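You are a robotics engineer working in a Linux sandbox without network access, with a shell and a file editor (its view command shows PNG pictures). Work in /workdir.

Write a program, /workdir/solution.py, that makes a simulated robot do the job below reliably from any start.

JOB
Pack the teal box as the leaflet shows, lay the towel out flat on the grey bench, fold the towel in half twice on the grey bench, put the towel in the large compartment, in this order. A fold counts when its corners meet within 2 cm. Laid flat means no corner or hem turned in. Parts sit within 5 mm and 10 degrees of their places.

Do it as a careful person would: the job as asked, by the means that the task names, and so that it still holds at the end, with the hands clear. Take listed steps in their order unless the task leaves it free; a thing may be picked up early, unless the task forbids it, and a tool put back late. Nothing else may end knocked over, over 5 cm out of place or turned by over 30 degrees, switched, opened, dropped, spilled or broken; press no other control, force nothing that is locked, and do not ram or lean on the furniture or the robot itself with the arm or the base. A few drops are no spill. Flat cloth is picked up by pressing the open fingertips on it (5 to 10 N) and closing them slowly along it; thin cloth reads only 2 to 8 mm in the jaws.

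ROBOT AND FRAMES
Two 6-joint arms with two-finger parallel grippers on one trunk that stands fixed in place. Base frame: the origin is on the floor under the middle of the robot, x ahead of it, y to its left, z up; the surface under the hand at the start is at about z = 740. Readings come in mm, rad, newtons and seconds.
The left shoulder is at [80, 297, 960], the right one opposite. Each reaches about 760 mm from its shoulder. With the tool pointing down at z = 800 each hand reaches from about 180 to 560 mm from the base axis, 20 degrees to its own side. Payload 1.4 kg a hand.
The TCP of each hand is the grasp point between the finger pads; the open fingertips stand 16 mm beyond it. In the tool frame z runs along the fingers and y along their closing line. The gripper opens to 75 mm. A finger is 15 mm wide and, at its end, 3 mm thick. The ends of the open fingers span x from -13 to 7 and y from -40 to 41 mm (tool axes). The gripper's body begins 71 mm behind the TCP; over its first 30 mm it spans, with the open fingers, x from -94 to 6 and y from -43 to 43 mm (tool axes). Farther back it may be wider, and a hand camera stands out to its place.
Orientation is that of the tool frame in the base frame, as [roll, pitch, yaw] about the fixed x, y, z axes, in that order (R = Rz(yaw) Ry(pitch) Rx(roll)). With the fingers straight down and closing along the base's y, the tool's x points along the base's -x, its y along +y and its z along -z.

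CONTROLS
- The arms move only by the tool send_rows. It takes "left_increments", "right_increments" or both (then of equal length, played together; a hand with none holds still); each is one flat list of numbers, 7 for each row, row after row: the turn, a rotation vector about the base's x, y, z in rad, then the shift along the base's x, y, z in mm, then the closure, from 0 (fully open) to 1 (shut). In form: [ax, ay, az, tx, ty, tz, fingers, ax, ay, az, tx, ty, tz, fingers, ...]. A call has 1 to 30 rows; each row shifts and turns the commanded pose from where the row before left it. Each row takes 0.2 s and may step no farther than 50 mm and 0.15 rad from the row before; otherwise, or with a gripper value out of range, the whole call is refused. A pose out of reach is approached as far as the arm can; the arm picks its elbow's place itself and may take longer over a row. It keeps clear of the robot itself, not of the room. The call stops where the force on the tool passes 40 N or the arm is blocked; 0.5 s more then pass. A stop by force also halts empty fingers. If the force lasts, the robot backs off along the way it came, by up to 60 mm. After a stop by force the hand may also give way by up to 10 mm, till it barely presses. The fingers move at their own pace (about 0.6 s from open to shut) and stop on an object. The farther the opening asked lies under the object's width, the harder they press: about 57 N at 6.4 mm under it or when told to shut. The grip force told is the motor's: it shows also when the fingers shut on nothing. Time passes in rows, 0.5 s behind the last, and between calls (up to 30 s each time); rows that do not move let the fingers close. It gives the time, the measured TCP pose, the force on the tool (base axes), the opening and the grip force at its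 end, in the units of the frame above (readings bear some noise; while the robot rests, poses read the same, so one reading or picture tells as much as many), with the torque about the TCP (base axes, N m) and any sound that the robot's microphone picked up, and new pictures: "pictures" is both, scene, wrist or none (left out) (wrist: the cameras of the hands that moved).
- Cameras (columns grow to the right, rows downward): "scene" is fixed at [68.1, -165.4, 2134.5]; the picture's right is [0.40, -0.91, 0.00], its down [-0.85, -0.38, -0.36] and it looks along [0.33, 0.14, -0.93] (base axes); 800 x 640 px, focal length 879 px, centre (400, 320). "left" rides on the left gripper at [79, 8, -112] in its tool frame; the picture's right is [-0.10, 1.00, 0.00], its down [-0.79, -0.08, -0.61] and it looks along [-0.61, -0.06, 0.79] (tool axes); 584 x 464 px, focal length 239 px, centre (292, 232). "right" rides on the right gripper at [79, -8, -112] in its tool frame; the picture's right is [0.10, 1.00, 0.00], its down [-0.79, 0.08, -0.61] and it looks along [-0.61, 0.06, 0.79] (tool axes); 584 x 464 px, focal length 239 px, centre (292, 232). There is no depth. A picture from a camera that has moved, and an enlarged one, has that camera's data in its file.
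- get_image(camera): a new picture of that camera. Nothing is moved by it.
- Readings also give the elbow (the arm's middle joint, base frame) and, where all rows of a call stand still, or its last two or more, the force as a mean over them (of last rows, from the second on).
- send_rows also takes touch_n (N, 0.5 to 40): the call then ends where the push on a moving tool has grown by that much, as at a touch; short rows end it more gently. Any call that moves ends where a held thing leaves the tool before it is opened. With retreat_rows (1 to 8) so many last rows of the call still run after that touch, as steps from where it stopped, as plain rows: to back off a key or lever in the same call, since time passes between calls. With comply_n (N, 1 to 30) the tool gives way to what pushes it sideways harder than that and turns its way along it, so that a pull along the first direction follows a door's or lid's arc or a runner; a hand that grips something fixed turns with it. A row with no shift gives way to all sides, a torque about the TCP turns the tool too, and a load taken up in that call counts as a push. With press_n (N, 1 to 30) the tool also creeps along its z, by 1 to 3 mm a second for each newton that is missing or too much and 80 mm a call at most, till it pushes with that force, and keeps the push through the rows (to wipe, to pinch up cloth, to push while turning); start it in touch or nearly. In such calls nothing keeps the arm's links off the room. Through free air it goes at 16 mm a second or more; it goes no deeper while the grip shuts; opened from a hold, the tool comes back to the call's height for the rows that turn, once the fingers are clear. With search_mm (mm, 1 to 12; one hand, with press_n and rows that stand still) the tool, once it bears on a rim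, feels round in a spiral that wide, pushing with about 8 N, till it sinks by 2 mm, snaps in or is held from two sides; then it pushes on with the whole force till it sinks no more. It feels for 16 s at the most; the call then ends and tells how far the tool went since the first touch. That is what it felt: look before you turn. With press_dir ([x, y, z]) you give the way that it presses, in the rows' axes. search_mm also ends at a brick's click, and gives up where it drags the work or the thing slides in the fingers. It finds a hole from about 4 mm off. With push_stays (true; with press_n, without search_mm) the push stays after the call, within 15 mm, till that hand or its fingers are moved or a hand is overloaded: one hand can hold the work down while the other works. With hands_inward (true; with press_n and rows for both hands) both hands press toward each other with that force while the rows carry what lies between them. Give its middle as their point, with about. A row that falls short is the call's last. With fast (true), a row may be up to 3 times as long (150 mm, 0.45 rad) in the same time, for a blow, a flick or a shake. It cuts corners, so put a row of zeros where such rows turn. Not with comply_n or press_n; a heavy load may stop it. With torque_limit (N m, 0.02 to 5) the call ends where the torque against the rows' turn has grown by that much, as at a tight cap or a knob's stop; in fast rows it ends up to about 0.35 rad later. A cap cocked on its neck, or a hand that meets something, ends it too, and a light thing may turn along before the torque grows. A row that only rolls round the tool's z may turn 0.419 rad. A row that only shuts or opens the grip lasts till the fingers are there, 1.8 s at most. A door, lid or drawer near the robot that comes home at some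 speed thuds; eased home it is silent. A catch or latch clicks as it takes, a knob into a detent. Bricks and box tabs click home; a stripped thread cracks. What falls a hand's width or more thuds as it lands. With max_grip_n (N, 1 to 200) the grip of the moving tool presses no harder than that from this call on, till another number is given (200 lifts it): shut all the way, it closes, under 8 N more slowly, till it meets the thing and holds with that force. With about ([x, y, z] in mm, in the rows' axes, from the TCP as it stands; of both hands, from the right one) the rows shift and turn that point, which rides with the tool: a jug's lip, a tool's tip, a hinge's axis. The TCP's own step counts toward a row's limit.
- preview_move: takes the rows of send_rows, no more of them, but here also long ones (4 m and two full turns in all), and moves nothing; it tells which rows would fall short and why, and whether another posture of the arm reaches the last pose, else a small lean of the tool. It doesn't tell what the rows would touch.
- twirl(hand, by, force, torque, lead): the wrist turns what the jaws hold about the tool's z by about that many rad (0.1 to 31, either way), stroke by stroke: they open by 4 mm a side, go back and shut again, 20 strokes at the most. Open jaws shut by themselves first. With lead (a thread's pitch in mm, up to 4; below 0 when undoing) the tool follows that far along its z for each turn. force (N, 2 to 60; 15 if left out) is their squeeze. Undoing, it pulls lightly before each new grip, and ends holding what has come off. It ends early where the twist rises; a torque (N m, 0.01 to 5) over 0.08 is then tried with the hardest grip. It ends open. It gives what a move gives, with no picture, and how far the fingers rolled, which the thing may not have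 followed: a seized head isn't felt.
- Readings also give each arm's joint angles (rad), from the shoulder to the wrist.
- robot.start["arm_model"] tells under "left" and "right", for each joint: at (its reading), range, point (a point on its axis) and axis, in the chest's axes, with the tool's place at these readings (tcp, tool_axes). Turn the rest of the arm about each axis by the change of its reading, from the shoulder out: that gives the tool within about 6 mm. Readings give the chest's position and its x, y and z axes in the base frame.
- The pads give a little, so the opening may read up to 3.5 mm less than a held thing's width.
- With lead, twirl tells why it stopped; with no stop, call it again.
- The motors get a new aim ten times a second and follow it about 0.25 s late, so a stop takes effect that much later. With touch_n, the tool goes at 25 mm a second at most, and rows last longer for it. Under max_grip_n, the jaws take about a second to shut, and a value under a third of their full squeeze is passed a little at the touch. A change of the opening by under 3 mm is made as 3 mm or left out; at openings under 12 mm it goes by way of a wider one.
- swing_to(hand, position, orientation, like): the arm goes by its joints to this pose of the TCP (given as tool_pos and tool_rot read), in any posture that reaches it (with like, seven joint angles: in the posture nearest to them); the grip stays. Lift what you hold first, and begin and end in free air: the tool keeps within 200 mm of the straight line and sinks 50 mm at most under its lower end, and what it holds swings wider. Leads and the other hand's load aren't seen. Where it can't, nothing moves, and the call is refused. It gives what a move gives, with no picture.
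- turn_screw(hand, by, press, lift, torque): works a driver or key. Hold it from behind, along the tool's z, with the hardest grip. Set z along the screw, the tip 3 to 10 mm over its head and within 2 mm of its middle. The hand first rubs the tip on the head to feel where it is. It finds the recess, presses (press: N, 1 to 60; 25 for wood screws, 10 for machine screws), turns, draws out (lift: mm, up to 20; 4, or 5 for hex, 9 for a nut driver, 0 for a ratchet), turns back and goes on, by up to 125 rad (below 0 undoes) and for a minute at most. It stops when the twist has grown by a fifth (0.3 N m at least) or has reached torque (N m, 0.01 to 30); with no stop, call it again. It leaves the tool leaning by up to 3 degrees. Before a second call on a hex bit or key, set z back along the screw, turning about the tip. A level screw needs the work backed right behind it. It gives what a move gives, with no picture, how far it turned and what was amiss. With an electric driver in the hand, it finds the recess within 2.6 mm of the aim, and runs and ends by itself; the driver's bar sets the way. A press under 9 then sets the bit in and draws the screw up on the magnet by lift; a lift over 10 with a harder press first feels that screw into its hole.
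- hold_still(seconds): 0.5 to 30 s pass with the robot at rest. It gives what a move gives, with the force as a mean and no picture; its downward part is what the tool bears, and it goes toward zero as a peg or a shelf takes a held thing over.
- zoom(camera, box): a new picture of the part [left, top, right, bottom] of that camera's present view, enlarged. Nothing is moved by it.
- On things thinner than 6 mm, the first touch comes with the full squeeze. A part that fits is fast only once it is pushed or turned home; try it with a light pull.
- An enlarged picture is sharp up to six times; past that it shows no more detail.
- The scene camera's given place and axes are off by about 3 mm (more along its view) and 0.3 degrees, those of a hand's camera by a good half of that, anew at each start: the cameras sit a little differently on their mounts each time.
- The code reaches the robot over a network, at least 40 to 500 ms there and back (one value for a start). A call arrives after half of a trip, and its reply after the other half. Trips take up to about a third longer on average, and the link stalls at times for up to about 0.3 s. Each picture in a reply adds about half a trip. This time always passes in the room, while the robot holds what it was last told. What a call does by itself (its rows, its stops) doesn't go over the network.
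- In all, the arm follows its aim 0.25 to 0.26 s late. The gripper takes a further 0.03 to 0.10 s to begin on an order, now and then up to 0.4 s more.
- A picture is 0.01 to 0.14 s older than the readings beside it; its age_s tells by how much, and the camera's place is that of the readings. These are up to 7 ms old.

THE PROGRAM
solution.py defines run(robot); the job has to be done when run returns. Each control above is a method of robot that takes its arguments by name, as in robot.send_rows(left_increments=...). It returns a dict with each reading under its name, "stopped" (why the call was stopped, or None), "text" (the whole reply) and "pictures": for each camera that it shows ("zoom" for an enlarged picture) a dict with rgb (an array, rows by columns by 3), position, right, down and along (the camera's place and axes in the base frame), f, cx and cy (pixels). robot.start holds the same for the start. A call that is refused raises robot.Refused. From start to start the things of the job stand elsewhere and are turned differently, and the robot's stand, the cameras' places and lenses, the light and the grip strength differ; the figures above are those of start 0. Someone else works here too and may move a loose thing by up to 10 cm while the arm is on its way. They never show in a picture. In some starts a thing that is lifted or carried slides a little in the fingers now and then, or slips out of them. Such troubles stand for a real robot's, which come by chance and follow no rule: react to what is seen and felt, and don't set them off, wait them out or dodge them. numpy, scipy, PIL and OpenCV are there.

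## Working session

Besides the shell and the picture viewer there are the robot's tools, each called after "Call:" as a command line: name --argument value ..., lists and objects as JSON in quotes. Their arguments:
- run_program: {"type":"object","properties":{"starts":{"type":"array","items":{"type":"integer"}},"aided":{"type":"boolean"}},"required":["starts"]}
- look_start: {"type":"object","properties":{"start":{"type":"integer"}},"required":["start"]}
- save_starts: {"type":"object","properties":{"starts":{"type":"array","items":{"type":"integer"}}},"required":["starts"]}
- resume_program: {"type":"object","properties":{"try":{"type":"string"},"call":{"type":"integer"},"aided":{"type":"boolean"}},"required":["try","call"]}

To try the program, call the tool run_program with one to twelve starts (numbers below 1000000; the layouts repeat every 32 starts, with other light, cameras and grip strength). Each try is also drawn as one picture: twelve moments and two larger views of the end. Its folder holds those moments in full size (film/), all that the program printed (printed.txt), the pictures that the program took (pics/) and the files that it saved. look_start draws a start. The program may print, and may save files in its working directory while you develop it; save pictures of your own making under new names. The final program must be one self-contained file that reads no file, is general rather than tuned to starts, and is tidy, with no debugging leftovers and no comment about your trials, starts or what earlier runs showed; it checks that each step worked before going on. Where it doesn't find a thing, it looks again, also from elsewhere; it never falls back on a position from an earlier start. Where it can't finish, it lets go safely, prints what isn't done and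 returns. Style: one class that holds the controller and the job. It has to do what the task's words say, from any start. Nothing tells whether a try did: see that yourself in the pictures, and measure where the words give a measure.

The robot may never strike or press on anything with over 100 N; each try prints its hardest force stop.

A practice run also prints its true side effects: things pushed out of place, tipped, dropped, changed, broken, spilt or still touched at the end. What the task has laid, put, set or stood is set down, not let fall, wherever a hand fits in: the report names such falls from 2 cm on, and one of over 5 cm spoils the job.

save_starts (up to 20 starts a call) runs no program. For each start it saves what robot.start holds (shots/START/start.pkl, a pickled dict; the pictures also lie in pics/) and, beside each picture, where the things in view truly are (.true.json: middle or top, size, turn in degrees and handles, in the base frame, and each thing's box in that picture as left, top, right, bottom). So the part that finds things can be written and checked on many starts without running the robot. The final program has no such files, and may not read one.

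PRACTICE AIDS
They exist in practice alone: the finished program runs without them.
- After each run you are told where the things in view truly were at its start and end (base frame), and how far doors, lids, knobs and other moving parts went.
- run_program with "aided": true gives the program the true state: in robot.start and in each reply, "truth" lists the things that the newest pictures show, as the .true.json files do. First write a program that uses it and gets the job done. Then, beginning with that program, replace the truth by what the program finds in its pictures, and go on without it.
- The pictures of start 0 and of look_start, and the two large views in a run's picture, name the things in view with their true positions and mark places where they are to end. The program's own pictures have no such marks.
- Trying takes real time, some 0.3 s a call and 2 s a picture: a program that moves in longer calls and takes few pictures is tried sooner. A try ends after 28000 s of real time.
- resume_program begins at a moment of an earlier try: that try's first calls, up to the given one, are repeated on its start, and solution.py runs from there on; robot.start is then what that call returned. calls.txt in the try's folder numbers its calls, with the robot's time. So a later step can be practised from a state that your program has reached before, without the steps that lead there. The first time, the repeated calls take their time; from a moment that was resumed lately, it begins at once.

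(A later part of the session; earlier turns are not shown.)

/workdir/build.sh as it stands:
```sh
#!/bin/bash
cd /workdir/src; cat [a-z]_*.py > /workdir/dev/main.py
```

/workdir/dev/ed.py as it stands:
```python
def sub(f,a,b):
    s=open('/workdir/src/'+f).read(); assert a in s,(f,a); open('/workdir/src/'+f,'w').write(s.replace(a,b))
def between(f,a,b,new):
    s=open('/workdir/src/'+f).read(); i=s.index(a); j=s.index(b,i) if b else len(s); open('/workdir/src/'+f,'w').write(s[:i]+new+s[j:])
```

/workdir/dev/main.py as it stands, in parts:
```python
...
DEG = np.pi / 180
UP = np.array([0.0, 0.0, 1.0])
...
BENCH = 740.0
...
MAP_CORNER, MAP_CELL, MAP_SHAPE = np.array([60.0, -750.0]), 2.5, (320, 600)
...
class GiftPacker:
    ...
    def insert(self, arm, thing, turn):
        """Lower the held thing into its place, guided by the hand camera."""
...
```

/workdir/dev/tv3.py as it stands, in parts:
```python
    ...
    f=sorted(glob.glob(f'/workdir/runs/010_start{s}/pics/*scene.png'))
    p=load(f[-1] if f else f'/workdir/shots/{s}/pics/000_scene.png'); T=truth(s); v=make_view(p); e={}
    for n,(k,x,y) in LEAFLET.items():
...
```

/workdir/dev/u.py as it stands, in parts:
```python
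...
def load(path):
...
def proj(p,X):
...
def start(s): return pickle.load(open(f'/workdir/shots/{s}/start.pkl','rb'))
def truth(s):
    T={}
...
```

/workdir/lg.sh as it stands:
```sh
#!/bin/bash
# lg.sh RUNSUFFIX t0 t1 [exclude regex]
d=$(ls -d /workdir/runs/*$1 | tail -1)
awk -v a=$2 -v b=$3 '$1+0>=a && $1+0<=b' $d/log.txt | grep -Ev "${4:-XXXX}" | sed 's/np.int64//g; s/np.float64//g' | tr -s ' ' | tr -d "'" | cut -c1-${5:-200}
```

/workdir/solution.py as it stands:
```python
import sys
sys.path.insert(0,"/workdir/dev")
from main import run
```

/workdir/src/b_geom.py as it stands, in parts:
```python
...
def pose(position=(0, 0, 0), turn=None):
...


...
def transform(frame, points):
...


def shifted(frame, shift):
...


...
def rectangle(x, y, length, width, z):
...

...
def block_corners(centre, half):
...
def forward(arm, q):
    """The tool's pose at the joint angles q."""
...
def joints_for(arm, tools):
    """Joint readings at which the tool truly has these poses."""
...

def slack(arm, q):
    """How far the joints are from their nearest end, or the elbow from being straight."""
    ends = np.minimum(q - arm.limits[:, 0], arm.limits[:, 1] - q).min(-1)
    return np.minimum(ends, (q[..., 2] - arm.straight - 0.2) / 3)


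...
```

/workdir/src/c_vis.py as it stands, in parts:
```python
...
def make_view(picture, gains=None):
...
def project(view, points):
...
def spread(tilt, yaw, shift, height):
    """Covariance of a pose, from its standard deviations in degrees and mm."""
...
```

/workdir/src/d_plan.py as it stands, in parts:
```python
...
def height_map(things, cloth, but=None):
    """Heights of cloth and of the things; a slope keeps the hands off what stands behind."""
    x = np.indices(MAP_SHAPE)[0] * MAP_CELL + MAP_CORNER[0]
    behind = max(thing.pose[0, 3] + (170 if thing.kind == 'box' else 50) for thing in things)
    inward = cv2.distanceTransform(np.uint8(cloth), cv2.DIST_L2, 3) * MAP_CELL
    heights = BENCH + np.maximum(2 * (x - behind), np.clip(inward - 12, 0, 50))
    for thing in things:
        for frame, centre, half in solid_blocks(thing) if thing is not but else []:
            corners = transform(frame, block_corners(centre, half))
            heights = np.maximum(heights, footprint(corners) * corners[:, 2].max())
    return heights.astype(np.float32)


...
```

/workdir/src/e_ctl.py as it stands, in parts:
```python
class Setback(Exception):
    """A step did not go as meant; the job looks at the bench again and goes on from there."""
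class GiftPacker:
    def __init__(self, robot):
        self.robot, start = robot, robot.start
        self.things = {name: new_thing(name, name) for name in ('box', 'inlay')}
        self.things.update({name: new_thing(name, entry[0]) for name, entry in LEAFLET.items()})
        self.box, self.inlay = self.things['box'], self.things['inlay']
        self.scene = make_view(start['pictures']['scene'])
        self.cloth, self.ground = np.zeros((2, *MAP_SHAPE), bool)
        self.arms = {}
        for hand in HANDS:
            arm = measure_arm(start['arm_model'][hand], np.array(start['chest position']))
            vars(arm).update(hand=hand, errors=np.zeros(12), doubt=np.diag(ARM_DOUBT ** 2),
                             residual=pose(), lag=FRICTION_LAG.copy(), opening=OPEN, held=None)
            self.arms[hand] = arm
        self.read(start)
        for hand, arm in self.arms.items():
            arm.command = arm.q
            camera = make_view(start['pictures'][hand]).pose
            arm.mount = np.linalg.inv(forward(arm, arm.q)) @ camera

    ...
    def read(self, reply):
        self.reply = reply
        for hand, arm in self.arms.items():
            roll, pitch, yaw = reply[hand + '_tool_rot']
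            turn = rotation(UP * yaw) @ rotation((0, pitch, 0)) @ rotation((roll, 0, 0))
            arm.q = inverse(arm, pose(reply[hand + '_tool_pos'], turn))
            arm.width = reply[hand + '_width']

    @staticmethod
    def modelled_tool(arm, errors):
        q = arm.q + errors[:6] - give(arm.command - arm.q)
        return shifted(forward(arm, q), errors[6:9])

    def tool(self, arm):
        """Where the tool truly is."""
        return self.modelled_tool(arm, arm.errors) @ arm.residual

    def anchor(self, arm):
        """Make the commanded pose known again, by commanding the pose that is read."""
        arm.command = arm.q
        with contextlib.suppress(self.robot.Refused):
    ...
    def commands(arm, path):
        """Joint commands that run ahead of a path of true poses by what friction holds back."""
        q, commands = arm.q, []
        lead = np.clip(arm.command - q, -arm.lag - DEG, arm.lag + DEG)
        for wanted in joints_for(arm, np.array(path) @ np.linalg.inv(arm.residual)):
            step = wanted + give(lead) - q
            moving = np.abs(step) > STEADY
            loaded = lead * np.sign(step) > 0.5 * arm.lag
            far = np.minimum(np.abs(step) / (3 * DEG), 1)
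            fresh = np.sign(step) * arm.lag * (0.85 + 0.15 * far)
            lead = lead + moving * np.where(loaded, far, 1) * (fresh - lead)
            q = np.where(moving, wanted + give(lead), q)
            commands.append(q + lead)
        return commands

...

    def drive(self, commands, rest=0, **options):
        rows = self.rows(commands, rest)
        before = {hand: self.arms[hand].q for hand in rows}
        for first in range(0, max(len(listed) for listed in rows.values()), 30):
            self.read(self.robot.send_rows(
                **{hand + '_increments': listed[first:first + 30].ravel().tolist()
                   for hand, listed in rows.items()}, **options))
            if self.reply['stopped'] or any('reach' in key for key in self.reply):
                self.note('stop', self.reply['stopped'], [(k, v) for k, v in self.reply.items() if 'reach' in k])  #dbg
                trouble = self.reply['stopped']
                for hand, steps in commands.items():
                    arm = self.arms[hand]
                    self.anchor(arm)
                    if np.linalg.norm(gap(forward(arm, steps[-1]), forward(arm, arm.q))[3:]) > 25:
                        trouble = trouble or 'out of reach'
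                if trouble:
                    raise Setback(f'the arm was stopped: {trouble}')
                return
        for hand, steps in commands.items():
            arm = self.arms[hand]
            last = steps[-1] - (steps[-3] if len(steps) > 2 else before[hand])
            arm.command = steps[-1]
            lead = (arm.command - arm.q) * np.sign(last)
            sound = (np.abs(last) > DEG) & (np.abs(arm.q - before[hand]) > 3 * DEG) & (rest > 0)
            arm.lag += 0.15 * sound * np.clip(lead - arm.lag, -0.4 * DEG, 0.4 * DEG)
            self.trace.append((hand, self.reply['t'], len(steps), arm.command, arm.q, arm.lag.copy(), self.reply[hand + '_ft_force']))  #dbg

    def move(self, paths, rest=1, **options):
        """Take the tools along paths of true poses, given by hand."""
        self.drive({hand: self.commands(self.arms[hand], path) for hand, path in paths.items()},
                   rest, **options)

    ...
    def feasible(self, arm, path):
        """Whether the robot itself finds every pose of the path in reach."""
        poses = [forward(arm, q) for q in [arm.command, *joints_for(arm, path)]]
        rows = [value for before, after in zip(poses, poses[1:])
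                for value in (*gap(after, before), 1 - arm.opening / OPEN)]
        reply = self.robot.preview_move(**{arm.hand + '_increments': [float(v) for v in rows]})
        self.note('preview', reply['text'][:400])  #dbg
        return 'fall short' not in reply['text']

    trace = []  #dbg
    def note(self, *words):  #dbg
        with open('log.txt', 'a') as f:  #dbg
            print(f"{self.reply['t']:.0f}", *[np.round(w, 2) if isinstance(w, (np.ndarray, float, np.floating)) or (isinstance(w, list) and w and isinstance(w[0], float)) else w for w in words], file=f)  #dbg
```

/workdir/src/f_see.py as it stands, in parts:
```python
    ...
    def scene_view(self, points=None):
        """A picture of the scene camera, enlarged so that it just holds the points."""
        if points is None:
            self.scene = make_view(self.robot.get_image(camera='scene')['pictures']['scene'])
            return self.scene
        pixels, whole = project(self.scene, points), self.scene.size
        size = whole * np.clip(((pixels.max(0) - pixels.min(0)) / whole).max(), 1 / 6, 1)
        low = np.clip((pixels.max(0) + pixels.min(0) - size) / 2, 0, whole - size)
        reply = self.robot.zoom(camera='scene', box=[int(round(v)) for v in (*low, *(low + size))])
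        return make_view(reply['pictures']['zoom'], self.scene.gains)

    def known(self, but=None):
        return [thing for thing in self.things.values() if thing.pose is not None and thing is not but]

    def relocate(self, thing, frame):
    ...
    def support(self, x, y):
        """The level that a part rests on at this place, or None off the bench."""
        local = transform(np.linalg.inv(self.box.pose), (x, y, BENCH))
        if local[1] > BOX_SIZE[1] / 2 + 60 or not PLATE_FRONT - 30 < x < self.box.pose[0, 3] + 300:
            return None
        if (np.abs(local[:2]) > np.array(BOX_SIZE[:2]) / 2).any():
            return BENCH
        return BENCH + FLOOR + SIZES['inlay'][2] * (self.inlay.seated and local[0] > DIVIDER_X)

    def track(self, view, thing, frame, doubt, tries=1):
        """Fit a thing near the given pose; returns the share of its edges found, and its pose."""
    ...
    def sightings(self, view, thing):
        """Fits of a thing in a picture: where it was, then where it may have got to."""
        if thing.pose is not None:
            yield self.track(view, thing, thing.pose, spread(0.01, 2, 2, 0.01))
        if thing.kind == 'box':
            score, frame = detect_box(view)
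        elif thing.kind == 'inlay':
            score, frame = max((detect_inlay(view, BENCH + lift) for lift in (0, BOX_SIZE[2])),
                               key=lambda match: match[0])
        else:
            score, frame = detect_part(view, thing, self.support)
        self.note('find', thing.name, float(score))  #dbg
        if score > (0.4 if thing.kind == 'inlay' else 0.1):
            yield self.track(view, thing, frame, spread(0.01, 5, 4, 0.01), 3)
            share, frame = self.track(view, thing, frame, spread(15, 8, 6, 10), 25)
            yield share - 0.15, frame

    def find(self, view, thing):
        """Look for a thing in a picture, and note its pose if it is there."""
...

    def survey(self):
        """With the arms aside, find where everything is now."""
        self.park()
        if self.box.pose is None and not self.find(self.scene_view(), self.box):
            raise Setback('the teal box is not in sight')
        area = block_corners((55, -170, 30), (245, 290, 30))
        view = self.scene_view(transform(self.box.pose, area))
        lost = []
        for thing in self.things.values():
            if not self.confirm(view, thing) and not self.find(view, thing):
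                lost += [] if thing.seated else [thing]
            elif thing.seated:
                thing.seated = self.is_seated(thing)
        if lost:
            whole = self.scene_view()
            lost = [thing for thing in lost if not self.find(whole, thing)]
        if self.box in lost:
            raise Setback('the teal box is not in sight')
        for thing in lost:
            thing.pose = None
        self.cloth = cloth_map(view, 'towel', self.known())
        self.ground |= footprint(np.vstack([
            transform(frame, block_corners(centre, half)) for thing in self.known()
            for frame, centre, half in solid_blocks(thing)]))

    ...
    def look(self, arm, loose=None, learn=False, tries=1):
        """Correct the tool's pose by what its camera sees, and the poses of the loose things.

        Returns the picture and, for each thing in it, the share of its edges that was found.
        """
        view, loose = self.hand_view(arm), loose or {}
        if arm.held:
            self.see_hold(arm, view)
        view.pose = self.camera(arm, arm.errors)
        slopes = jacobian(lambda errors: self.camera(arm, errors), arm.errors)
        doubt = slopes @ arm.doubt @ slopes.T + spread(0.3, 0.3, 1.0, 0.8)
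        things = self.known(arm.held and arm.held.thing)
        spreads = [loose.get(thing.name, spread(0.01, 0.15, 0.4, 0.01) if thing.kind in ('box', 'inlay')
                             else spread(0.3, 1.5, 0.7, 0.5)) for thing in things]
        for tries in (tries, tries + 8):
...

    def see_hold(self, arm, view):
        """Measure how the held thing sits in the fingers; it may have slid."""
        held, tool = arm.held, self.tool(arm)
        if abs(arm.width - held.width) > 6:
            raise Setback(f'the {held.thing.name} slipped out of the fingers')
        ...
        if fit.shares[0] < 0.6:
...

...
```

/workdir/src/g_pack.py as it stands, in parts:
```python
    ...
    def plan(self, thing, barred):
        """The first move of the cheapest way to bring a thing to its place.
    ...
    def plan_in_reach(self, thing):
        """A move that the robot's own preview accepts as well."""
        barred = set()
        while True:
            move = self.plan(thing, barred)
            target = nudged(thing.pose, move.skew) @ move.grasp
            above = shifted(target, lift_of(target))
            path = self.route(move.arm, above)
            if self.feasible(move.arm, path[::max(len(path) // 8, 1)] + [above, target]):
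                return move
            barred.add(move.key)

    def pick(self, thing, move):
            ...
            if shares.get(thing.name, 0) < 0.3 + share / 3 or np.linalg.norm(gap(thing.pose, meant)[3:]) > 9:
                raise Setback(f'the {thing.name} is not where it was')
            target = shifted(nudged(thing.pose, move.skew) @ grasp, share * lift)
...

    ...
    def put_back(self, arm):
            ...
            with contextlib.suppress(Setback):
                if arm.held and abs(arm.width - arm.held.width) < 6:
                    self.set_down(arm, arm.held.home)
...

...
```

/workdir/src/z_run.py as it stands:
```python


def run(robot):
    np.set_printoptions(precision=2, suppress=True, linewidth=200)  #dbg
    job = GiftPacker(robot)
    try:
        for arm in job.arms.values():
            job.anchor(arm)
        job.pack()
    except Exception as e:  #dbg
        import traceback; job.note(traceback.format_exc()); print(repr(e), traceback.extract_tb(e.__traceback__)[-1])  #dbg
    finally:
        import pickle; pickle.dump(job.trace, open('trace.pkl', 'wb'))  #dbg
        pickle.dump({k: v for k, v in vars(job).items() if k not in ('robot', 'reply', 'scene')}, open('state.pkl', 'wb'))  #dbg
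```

View /workdir/dev/t.jpg

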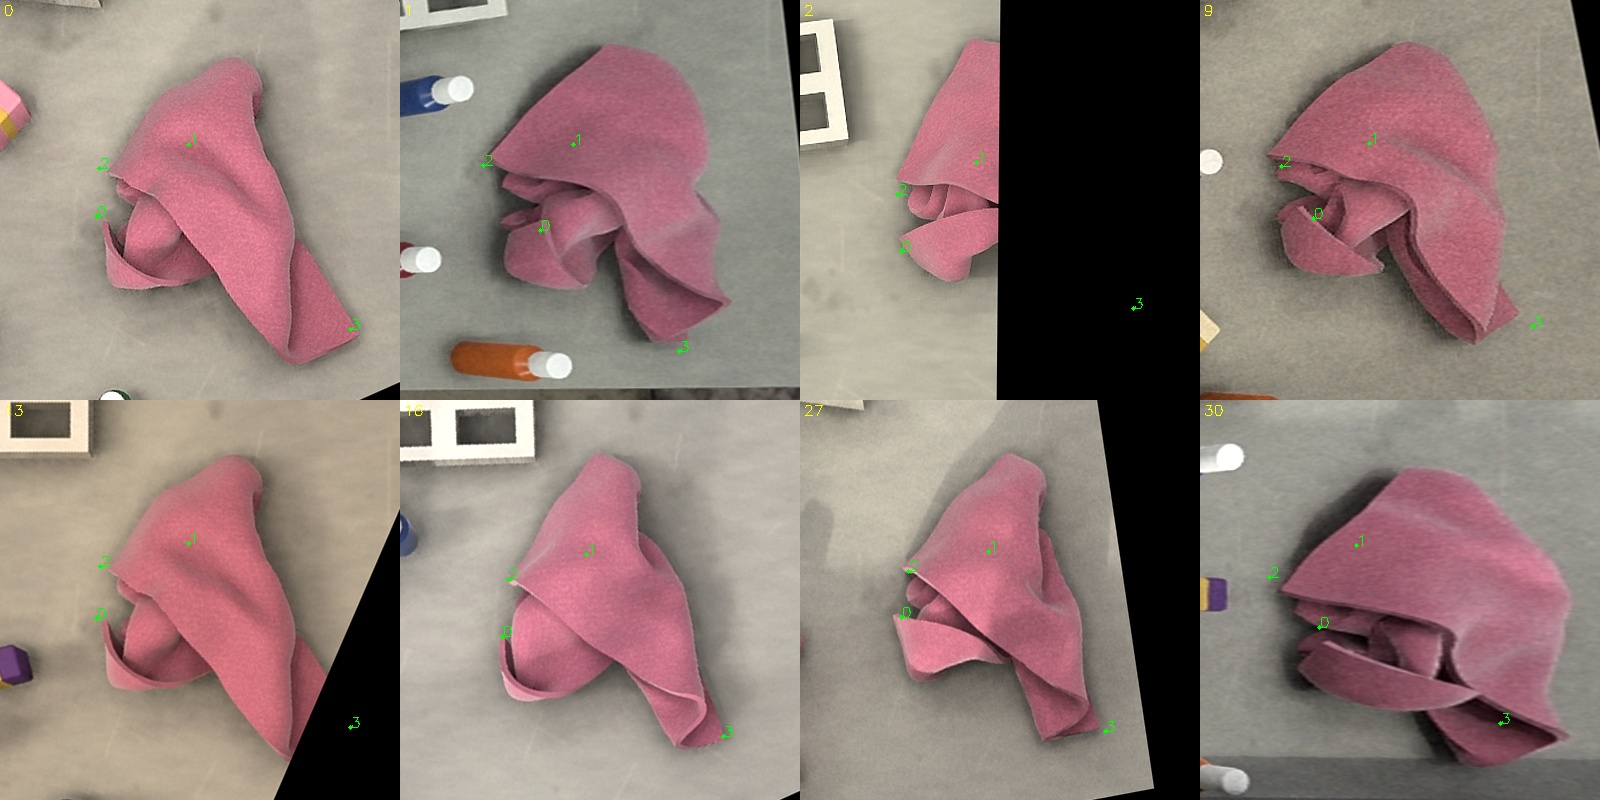

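```bash
cd /workdir; for r in 002_start1 004_start0 005_start4 006_start24; do echo $r; cat runs/$r/solution.py | tail -1; done; cat runs/004_start0/printed.txt | cut -c1-250 | head -30; ls runs/004_start0/pics | grep png; cat dev/mont.py
```

```text
002_start1
004_start0
    r=robot.get_image(camera='left'); print(r['text'],r.keys())
005_start4
from e1 import run
006_start24
from e2 import run
3.13.15 (main, Aug  5 2026, 12:25:43) [GCC 15.3.0] /workdir/runs/004_start0 ['Refused', '__class__', '__delattr__', '__dict__', '__dir__', '__doc__', '__eq__', '__firstlineno__', '__format__', '__ge__', '__getattr__', '__getattribute__', '__getstate_
2.56 times; it has an f, cx and cy of its own
{'position': array([  68.1, -165.4, 2134.5]), 'right': array([ 0.4047, -0.9144,  0.    ]), 'down': array([-0.8542, -0.3781, -0.3568]), 'along': array([ 0.3263,  0.1444, -0.9342]), 'f': 2250.7, 'cx': 476.8, 'cy': 819.2, 'age_s': 0.019} (640, 800, 3)
t: 3.7
left_tool_pos: [292.7, 507.6, 1021.8]
left_tool_rot: [3.134, 0.007, -3.131]
left_ft_force: [-2.7, -1.1, -0.6]
left_torque: [0.03, -0.04, 0.03]
left_width: 74.9
left_gripper_force: 0.1
left_joint angles: [-0.644, 0.293, 0.0, 1.319, 1.518, 1.573, -0.634]
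left_elbow: [136.9, 358.0, 1213.1]
left hand out of reach, approached as far as the arm can: row 7 (row 7: joint 4 at its end (1 is at the shoulder); short by 11.0 mm and 0.0 rad)
right_tool_pos: [267.0, -377.5, 1022.7]
right_tool_rot: [-3.117, 0.016, 3.135]
right_ft_force: [-1.5, 0.0, -0.3]
right_torque: [-0.03, -0.02, 0.0]
right_width: 74.9
right_gripper_force: 0.1
right_joint angles: [-0.288, -0.044, 0.0, 1.696, 1.468, 1.59, -0.283]
right_elbow: [68.2, -302.2, 1224.0]
left joints allow a turn about the tool's z of: [1.396, -0.349]
right joints allow a turn about the tool's z of: [2.443, -1.745]
chest position: [-0.1, 0.1, 960.0]
chest axes: [[1.0, 0.0, 0.0], [0.0, 1.0, 0.0], [0.0, 0.0, 1.0]]
dict_keys(['stopped', 'text', 't', 'left_tool_pos', 'left_tool_rot', 'left_ft_force', 'left_torque', 'left_width', 'left_gripper_force', 'left_joint angles', 'left_elbow', 'left hand out of reach, approached as far as the arm can', 'right_tool_pos', 
[{'name': 'foam inlay', 'centre': [635.0, 134.0, 750.0], 'size': [197.0, 90.0, 20.0], 'yaw': 85.0, 'tilt': 0, 'foot_top_z': [740.0, 760.0]}, {'name': 'orange lotion bottle', 'centre': [376.0, 214.0, 772.0], 'size': [26.0, 26.0, 64.0], 'yaw': 136.0, '
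{'stopped': None, 'text': 'left hand would fall short: row 1 (row 1: joint 4 at its end (1 is at the shoulder); short by 252.0 mm and 0.0 rad; no clear posture reaches the last pose from here)', 'left hand would fall short': 'row 1 (row 1: joint 4 at
t: 6.7
left_tool_pos: [292.7, 508.1, 1021.9]
000_left.png
000_right.png
000_scene.png
001_zoom.png
002_zoom.png
003_zoom.png
004_zoom.png
005_zoom.png
006_left.png
006_right.png
006_scene.png
007_zoom.png
008_zoom.png
009_zoom.png
012_left.png
"""mont.py run glob cols width [crop l t r b] -> t.jpg"""
import sys,glob,cv2,numpy as np,os
def mont(files,cols=4,w=400,crop=None,out='/workdir/dev/t.jpg'):
    ims=[]
    for f in files:
        im=cv2.imread(f)
        if crop and 'scene' in f: im=im[crop[1]:crop[3],crop[0]:crop[2]]
        im=cv2.resize(im,(w,int(w*.8)),interpolation=cv2.INTER_AREA); cv2.putText(im,os.path.basename(f)[:-4],(3,14),0,.5,(0,255,255),1); ims.append(im)
    while len(ims)%cols: ims.append(ims[0]*0)
    cv2.imwrite(out,np.vstack([np.hstack(ims[i:i+cols]) for i in range(0,len(ims),cols)]),[1,88])
if __name__=='__main__':
    a=sys.argv; d=sorted(glob.glob('/workdir/runs/*'+a[1]))[-1]
    fs=sorted(sum([glob.glob(d+'/'+g) for g in a[2].split(',')],[])); print(d,len(fs))
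    mont(fs,int(a[3]),int(a[4]),[int(v) for v in a[5:9]] or None)cat: runs/002_start1/solution.py: No such file or directory
```

```bash
cd /workdir; python - <<'E'
import sys; sys.path.insert(0,'dev')
from u import *
import numpy as np
for s in range(32):
    T=truth(s); 
    if 'teal box' not in T: continue
    b=np.array(T['teal box'].get('centre'))
    far=[(n.split()[0],(np.array(t['centre'])-b)[:2].astype(int).tolist()) for n,t in T.items() if n.endswith(('bottle','soap','inlay')) and t['centre'][0]-b[0]>170]
    print(s,b[:2],far)
E
./lg.sh 019_start31 0 2000 'track|look|errors|approach|seat|find|hold|stage|grip' 220 | head -40
```

```text
0 [440. 380.] [('foam', [195, -246])]
1 [490. 330.] []
2 [390. 430.] [('blue', [307, -369]), ('pink', [231, -142])]
3 [490. 480.] []
4 [490. 380.] [('blue', [180, -374])]
5 [440. 430.] [('foam', [178, -244])]
6 [390. 380.] []
7 [390. 330.] [('blue', [220, -205])]
8 [440. 280.] []
9 [390. 480.] [('foam', [177, -230])]
10 [440. 380.] []
11 [390. 380.] [('green', [226, -343])]
12 [490. 330.] []
13 [490. 430.] [('green', [221, -229])]
14 [390. 430.] []
15 [390. 380.] [('blue', [232, -336])]
16 [490. 280.] [('pink', [226, -347])]
17 [390. 330.] []
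18 [490. 380.] []
19 [440. 380.] []
20 [390. 330.] []
21 [440. 280.] [('green', [255, -217])]
22 [440. 380.] [('foam', [178, -267])]
23 [440. 430.] []
24 [440. 430.] [('green', [231, -309])]
25 [440. 430.] []
26 [440. 330.] []
27 [440. 330.] [('foam', [172, -234]), ('blue', [255, -404])]
29 [390. 280.] []
30 [340. 430.] []
31 [340. 380.] [('foam', [172, -283])]
93 plan inlay 2 0.23 [(left, 6, 0, [439.0, 385.0, 746.0], 0)]
93 preview every row is in reach
151 plan red 2 0.54 [(left, 26, 0, [460.0, 312.0, 768.0], 1)]
151 preview every row is in reach
188 not in [ 0.01 0. 0.27 -3.24 3.77 39.2 ]
214 plan green 2 1.88 [(left, 21, 0, [461.0, 356.0, 768.0], 0)]
214 preview left hand would fall short: row 10 (row 10: the arm would meet the robots body; short by 59.0 mm and 0.0 rad; no clear posture reaches the last pose from here)
214 plan green 2 3.19 [(left, 15, 0, [461.0, 356.0, 768.0], 0)]
214 preview every row is in reach
226 SETBACK the arm was stopped: out of reach
233 plan green 2 1.86 [(left, 21, 0, [461.0, 356.0, 768.0], 0)]
233 preview left hand would fall short: row 10 (row 10: the arm would meet the robots body; short by 60.0 mm and 0.0 rad; no clear posture reaches the last pose from here; it does with the tool turned by [0.262, 0.0, -0.
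233 plan green 2 3.18 [(left, 15, 0, [461.0, 356.0, 768.0], 0)]
233 preview every row is in reach
244 SETBACK the arm was stopped: out of reach
251 plan green 2 1.85 [(left, 21, 0, [461.0, 356.0, 768.0], 0)]
251 preview left hand would fall short: row 10 (row 10: the arm would meet the robots body; short by 61.0 mm and 0.0 rad; no clear posture reaches the last pose from here)
251 plan green 2 3.18 [(left, 15, 0, [461.0, 356.0, 768.0], 0)]
251 preview every row is in reach
262 SETBACK the arm was stopped: out of reach
269 plan green 2 1.86 [(left, 21, 0, [461.0, 356.0, 768.0], 0)]
269 preview left hand would fall short: row 10 (row 10: the arm would meet the robots body; short by 60.0 mm and 0.0 rad; no clear posture reaches the last pose from here)
269 plan green 2 3.19 [(left, 15, 0, [461.0, 356.0, 768.0], 0)]
269 preview every row is in reach
281 SETBACK the arm was stopped: out of reach
287 plan green 2 1.86 [(left, 21, 0, [461.0, 356.0, 768.0], 0)]
287 preview left hand would fall short: row 10 (row 10: the arm would meet the robots body; short by 60.0 mm and 0.0 rad; no clear posture reaches the last pose from here)
287 plan green 2 3.2 [(left, 15, 0, [461.0, 356.0, 768.0], 0)]
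287 preview every row is in reach
299 SETBACK the arm was stopped: out of reach
306 plan green 2 1.86 [(left, 21, 0, [461.0, 356.0, 768.0], 0)]
306 preview left hand would fall short: row 10 (row 10: the arm would meet the robots body; short by 60.0 mm and 0.0 rad; no clear posture reaches the last pose from here)
306 plan green 2 3.2 [(left, 15, 0, [461.0, 356.0, 768.0], 0)]
306 preview left hand would fall short: row 11 (row 11: the arm would meet the robots body; short by 15.0 mm and 0.0 rad; another posture of the arm reaches the last pose)
306 plan green 2 3.24 [(left, 16, 0, [461.0, 356.0, 768.0], 0)]
306 preview left hand would fall short: row 11 (row 11: the arm would meet the robots body; short by 5.0 mm and 0.0 rad; another posture of the arm reaches the last pose)
306 plan green 2 3.29 [(left, 20, 0, [461.0, 356.0, 768.0], 0)]
306 preview left hand would fall short: row 10 (row 10: the arm would meet the robots body; short by 44.0 mm and 0.0 rad; no clear posture reaches the last pose from here)
306 plan green 2 3.82 [(left, 18, 0, [461.0, 356.0, 768.0], 0)]
306 preview left hand would fall short: row 10 (row 10: the arm would meet the robots body; short by 10.0 mm and 0.0 rad; another posture of the arm reaches the last pose)
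```

```bash
cd /workdir; ./lg.sh 019_start9 0 700 'track (red|gre|blu|ora|cre|pin|pur)|look|errors|approach|hold|grip|preview|stage' 170 | head -70
```

```text
7 find box 0.31
7 track box 468 0.78 [396.2 486.62 740. ] [-2.8 -4.38 -0. ]
7 track box 468 0.99 [397.94 483.47 733.02] [-1.06 -7.53 -6.98]
7 track box 468 1.0 [397.95 483.4 733.02] [ 0.01 -0.08 0. ]
7 track inlay 393 0.14 [501.91 483.13 748.14] [ 2.62 -0.76 0. ]
7 find inlay 0.83
7 track inlay 419 1.0 [573.08 259.47 750. ] [ 0.58 -0.53 -0. ]
7 find red 0.83
7 find green 0.78
7 find blue 0.81
7 find orange 0.73
7 find cream 0.88
7 find pink 0.73
7 find purple 0.62
94 track box 468 1.0 [397.95 483.4 733.02] [-0. 0. 0.]
94 track inlay 391 0.15 [501.96 483.63 748.14] [ 2.68 -0.27 0. ]
94 track inlay 419 1.0 [573.08 259.47 750. ] [ 0. 0.01 -0. ]
94 plan inlay 2 2.67 [(left, 172, 0, [499.0, 484.0, 748.0], 0)]
94 plan inlay 2 2.75 [(left, 173, 0, [499.0, 484.0, 748.0], 0)]
94 plan inlay 2 2.77 [(left, 171, 0, [499.0, 484.0, 748.0], 0)]
94 plan inlay 2 2.92 [(left, 186, 0, [499.0, 484.0, 748.0], 0)]
94 plan inlay 2 2.99 [(left, 185, 0, [499.0, 484.0, 748.0], 0)]
94 plan inlay 2 3.02 [(left, 174, 0, [499.0, 484.0, 748.0], 0)]
94 plan inlay 2 3.03 [(left, 187, 0, [499.0, 484.0, 748.0], 0)]
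94 plan inlay 2 3.05 [(left, 170, 0, [499.0, 484.0, 748.0], 0)]
94 plan inlay 2 3.25 [(left, 184, 0, [499.0, 484.0, 748.0], 0)]
94 plan inlay 2 3.25 [(left, 148, 0, [499.0, 484.0, 748.0], 0)]
143 not in [ 0.07 -0.12 0. -2.06 -1.62 63.42]
147 SETBACK the box is not where it was
173 track box 468 0.46 [397.84 499.77 733.02] [0.15 0.65 0. ]
173 find box 0.39
173 track box 468 0.62 [395.88 486.76 740. ] [-3.12 -4.24 -0. ]
173 track box 468 1.0 [397.81 483.99 733.5 ] [-1.19 -7.01 -6.5 ]
173 track inlay 392 0.15 [502.07 484. 748.55] [ 2.91 -0.36 0. ]
173 track inlay 419 0.99 [571.72 260.59 749.5 ] [-3.3 -0.28 -0. ]
173 plan inlay 2 2.98 [(left, 172, 0, [499.0, 484.0, 749.0], 0)]
173 plan inlay 2 3.02 [(left, 171, 0, [499.0, 484.0, 749.0], 0)]
173 plan inlay 2 3.14 [(left, 173, 0, [499.0, 484.0, 749.0], 0)]
173 plan inlay 2 3.2 [(left, 186, 0, [499.0, 484.0, 749.0], 0)]
173 plan inlay 2 3.25 [(left, 170, 0, [499.0, 484.0, 749.0], 0)]
173 plan inlay 2 3.26 [(left, 187, 0, [499.0, 484.0, 749.0], 0)]
173 plan inlay 2 3.33 [(left, 185, 0, [499.0, 484.0, 749.0], 0)]
173 plan inlay 2 3.43 [(left, 148, 0, [499.0, 484.0, 749.0], 0)]
229 not in [ 0.07 -0.13 0. -0.47 0.4 67.74]
231 slid? 212 0.86 [ 8.96 0.7 0.31 0.17 1.84 -10. ] 115.82 -18.8
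254 not in [ 0.06 -0.13 0.01 -2.61 0.81 61.6 ]
256 slid? 206 0.92 [ 8.28 0.32 0.51 0.61 1.42 -10.01] 123.43 -22.65
279 not in [ 0.06 -0.13 0. -2.44 0.79 62.29]
306 not in [ 0.07 -0.15 -0.01 1.06 0.84 64.86]
308 slid? 206 0.96 [ 5.08 0.09 0.3 0.36 0.7 -5.45] 132.45 41.5
331 not in [ 0.06 -0.13 0. -3.53 -2.1 62.5 ]
333 SETBACK the inlay does not go into its place
357 track box 468 1.0 [397.14 484.56 733.5 ] [ -0.45 -11.46 0. ]
357 track inlay 391 0.13 [501.32 484.17 748.55] [ 2.83 -0.28 0. ]
357 track inlay 419 1.0 [567.24 264.93 750.57] [-2.89 0.49 -0. ]
357 plan inlay 2 2.54 [(left, 172, 0, [498.0, 484.0, 749.0], 0)]
357 plan inlay 2 2.59 [(left, 171, 0, [498.0, 484.0, 749.0], 0)]
357 plan inlay 2 2.67 [(left, 173, 0, [498.0, 484.0, 749.0], 0)]
357 plan inlay 2 2.77 [(left, 186, 0, [498.0, 484.0, 749.0], 0)]
357 plan inlay 2 2.81 [(left, 170, 0, [498.0, 484.0, 749.0], 0)]
367 SETBACK the arm was stopped: out of reach
374 track box 468 1.0 [397.15 484.49 733.5 ] [ 0.01 -0.07 -0. ]
374 track inlay 391 0.14 [501.2 484.21 748.55] [ 2.7 -0.18 0. ]
374 track inlay 419 1.0 [567.25 264.89 750.57] [ 0.01 -0.04 -0. ]
374 plan inlay 2 2.54 [(left, 172, 0, [498.0, 484.0, 749.0], 0)]
374 plan inlay 2 2.59 [(left, 171, 0, [498.0, 484.0, 749.0], 0)]
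374 plan inlay 2 2.67 [(left, 173, 0, [498.0, 484.0, 749.0], 0)]
374 plan inlay 2 2.77 [(left, 186, 0, [498.0, 484.0, 749.0], 0)]
374 plan inlay 2 2.81 [(left, 170, 0, [498.0, 484.0, 749.0], 0)]
374 plan inlay 2 2.82 [(left, 187, 0, [498.0, 484.0, 749.0], 0)]
```

```bash
cd /workdir; python - <<'E'
import sys; sys.path.insert(0,'dev')
from ed import *
between('e_ctl.py','    def drive(self','    def move(self','''    def play(self, commands, rest, options):
        """Send the joint commands; returns whether all of them were played."""
        rows = self.rows(commands, rest)
        for first in range(0, max(len(listed) for listed in rows.values()), 30):
            self.read(self.robot.send_rows(
                **{hand + '_increments': listed[first:first + 30].ravel().tolist()
                   for hand, listed in rows.items()}, **options))
            stopped = self.reply['stopped']
            if stopped or any('reach' in key for key in self.reply):
                self.note('halt', stopped, [v for k, v in self.reply.items() if 'reach' in k])  #dbg
                for hand in commands:
                    self.anchor(self.arms[hand])
                if stopped:
                    raise Setback(f'the arm was stopped: {stopped}')
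                return False
        return True

    def drive(self, commands, rest=0, **options):
        """Play joint commands; where the arm falls a little short of one, go on with the next."""
        before = {hand: self.arms[hand].q for hand in commands}
        for _ in range(5):
            if self.play(commands, rest, options):
                break
            away = {hand: [np.linalg.norm(forward(self.arms[hand], q)[:3, 3]
                                          - forward(self.arms[hand], self.arms[hand].q)[:3, 3])
                           for q in steps] for hand, steps in commands.items()}
            if all(distances[-1] < 15 for distances in away.values()):
                return
            commands = {hand: steps[min(np.argmin(away[hand]) + 2, len(steps) - 1):]
                        for hand, steps in commands.items()}
        else:
            raise Setback('the arm does not reach that far')
        for hand, steps in commands.items():
            arm = self.arms[hand]
            last = steps[-1] - (steps[-3] if len(steps) > 2 else before[hand])
            arm.command = steps[-1]
            lead = (arm.command - arm.q) * np.sign(last)
            sound = (np.abs(last) > DEG) & (np.abs(arm.q - before[hand]) > 3 * DEG) & (rest > 0)
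            arm.lag += 0.15 * sound * np.clip(lead - arm.lag, -0.4 * DEG, 0.4 * DEG)

''')
sub('e_ctl.py','            commands.append(q + lead)','            commands.append(np.clip(q + lead, *(arm.limits + (0.01, -0.01)).T))')
sub('e_ctl.py','    trace = []  #dbg\n','')
sub('z_run.py',"        import pickle; pickle.dump(job.trace, open('trace.pkl', 'wb'))  #dbg\n","        import pickle  #dbg\n")
sub('e_ctl.py',"        self.scene = make_view(start['pictures']['scene'])\n","        self.scene, self.scene_lift = make_view(start['pictures']['scene']), 0.0\n")
between('f_see.py','        if points is None:','    def known(','''        if points is None:
            view = self.scene = make_view(self.robot.get_image(camera='scene')['pictures']['scene'])
        else:
            pixels, whole = project(self.scene, points), self.scene.size
            size = whole * np.clip(((pixels.max(0) - pixels.min(0)) / whole).max(), 1 / 6, 1)
            low = np.clip((pixels.max(0) + pixels.min(0) - size) / 2, 0, whole - size)
            reply = self.robot.zoom(camera='scene', box=[round(v) for v in (*low, *(low + size))])
            view = make_view(reply['pictures']['zoom'], self.scene.gains)
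        view.pose[2, 3] += self.scene_lift
        return view

''')
sub('f_see.py','self.box.pose[0, 3] + 300:','self.box.pose[0, 3] + 430:')
sub('f_see.py','''            share, frame = self.track(view, thing, frame, spread(15, 8, 6, 10), 25)
            yield share - 0.15, frame
''','''            if thing is not self.box:
                share, frame = self.track(view, thing, frame, spread(15, 8, 6, 10), 25)
                yield share - 0.15, frame
''')
sub('f_see.py','''    def survey(self):''','''    def find_box(self):
        """Find the box, and by its size in the picture how high the scene camera truly is."""
        if not self.find(self.scene_view(), self.box):
            raise Setback('the teal box is not in sight')
        view = self.scene_view(transform(self.box.pose, block_corners((0, 0, 20), (200, 150, 30))))
        share, frame = self.track(view, self.box, self.box.pose, spread(0.01, 1, 6, 6), 4)
        if share > 0.7:
            self.scene_lift += BENCH - frame[2, 3]
            self.box.pose = shifted(frame, UP * (BENCH - frame[2, 3]))
            self.scene_view()

    def survey(self):''')
sub('f_see.py','''        if self.box.pose is None and not self.find(self.scene_view(), self.box):
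            raise Setback('the teal box is not in sight')
''','''        if self.box.pose is None:
            self.find_box()
''')
sub('f_see.py','block_corners((55, -170, 30), (245, 290, 30))','block_corners((65, -200, 30), (255, 320, 30))')
sub('d_plan.py','''    x = np.indices(MAP_SHAPE)[0] * MAP_CELL + MAP_CORNER[0]
    behind = max(thing.pose[0, 3] + (170 if thing.kind == 'box' else 50) for thing in things)
''','''    x, y = np.indices(MAP_SHAPE) * MAP_CELL + MAP_CORNER[:, None, None]
    behind = np.max([thing.pose[0, 3] + (170 if thing.kind == 'box' else 50)
                     - (thing.kind != 'box') * np.maximum(np.abs(y - thing.pose[1, 3]) - 110, 0)
                     for thing in things], 0)
''')
sub('g_pack.py','''        barred = set()
        while True:
            move = self.plan(thing, barred)
''','''        barred = set()
        while True:
            move = self.plan(thing, barred)
            margin = np.array([-6, 0, -3]) * (len(barred) < 16)
''')
sub('g_pack.py','''            if self.feasible(move.arm, path[::max(len(path) // 8, 1)] + [above, target]):
                return move
            barred.add(move.key)''','''            path = path[::max(len(path) // 8, 1)] + [above, target, shifted(target, margin)]
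            if self.feasible(move.arm, path):
                return move
            barred.add(move.key)''')
sub('g_pack.py','''                raise Setback(f'the {thing.name} is not where it was')''','''                thing.pose = None
                raise Setback(f'the {thing.name} is not where it was')''')
sub('g_pack.py','''        if arm.held:
            arm.held.thing.pose = self.tool(arm) @ arm.held.pose
''','''        if arm.held:
            arm.held.thing.pose = self.tool(arm) @ arm.held.pose if self.holds(arm) else None
''')
sub('g_pack.py','if arm.held and abs(arm.width - arm.held.width) < 6:','if self.holds(arm):')
sub('f_see.py','        if abs(arm.width - held.width) > 6:','        if not self.holds(arm):')
sub('f_see.py','    def see_hold(','''    @staticmethod
    def holds(arm):
        return arm.held is not None and abs(arm.width - arm.held.width) < 6

    def see_hold(''')
E
./build.sh; grep -n "relocate" src/*.py; grep -h "falls\|fall short" -r runs/019_start9/log.txt | cut -c1-160 | awk '{$1="";print}' | sed 's/[0-9.]* mm//; s/row [0-9]*//g' | sort | uniq -c | sort -rn | head
```

```text
src/f_see.py:20:    def relocate(self, thing, frame):
src/f_see.py:74:            self.relocate(thing, found)
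src/f_see.py:165:                self.relocate(thing, frame)
      6  preview left hand would fall short: , 9 (: joint 4 at its end (1 is at the shoulder); short by  and 0.157 rad; another posture of the arm r
      4  preview left hand would fall short: , 9 (: joint 4 at its end (1 is at the shoulder); short by  and 0.035 rad; another posture of the arm r
      3  preview left hand would fall short: , 9 (: joint 4 at its end (1 is at the shoulder); short by  and 0.087 rad; another posture of the arm re
      3  preview left hand would fall short:  (: joint 4 at its end (1 is at the shoulder); short by  and 0.035 rad; another posture of the arm reach
      3  preview left hand would fall short:  (: joint 4 at its end (1 is at the shoulder); short by  and 0.017 rad; another posture of the arm reac
      2  preview left hand would fall short: , 9 (: joint 4 at its end (1 is at the shoulder); short by  and 0.017 rad; another posture of the arm re
      2  preview left hand would fall short:  (: joint 4 at its end (1 is at the shoulder); short by  and 0.07 rad; another posture of the arm reach
      2  preview left hand would fall short:  (: joint 4 at its end (1 is at the shoulder); short by  and 0.035 rad; another posture of the arm reac
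      1  preview left hand would fall short: , 9 (: joint 4 at its end (1 is at the shoulder); short by  and 0.157 rad; another posture of the arm re
      1  preview left hand would fall short: , 9 (: joint 4 at its end (1 is at the shoulder); short by  and 0.122 rad; another posture of the arm re
```

```bash
cd /workdir; python - <<'E'
import sys; sys.path.insert(0,'dev')
from ed import *
sub('e_ctl.py','''        poses = [forward(arm, q) for q in [arm.command, *joints_for(arm, path)]]''','''        poses = [forward(arm, within_limits(arm, q)) for q in [arm.command, *joints_for(arm, path)]]''')
sub('e_ctl.py','np.clip(q + lead, *(arm.limits + (0.01, -0.01)).T)','within_limits(arm, q + lead)')
sub('b_geom.py','def slack(arm, q):','''def within_limits(arm, q):
    return np.clip(q, arm.limits[:, 0] + 0.01, arm.limits[:, 1] - 0.01)


def slack(arm, q):''')
E
./build.sh; cd dev; cat > tw1.py <<'E'
from u import *
ims=[]
for s in range(32):
    T=truth(s); c=np.array(T['teal box']['centre']) if 'teal box' in T else np.array([440,380,758])
    p=load(f'/workdir/shots/{s}/pics/000_scene.png')
    r,cc=np.indices((190,260)); X=np.stack([c[0]+520-r*4,c[1]+140-cc*4,np.full(r.shape,740.)],-1)
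    uv=proj(p,X).astype(np.float32); im=cv2.remap(p['rgb'][:,:,::-1].copy(),uv[...,0],uv[...,1],cv2.INTER_LINEAR)
    cv2.rectangle(im,(int(243/4),int((520-237)/4)),(int(845/4),int(705/4)),(0,255,0),1)
    cv2.putText(im,str(s),(3,15),0,.5,(0,255,255),1); ims.append(im)
ims+=[ims[0]*0]*3
cv2.imwrite('t.jpg',np.vstack([np.hstack(ims[i:i+7]) for i in range(0,35,7)]))
E
python tw1.py
```

```text
(no output)
```

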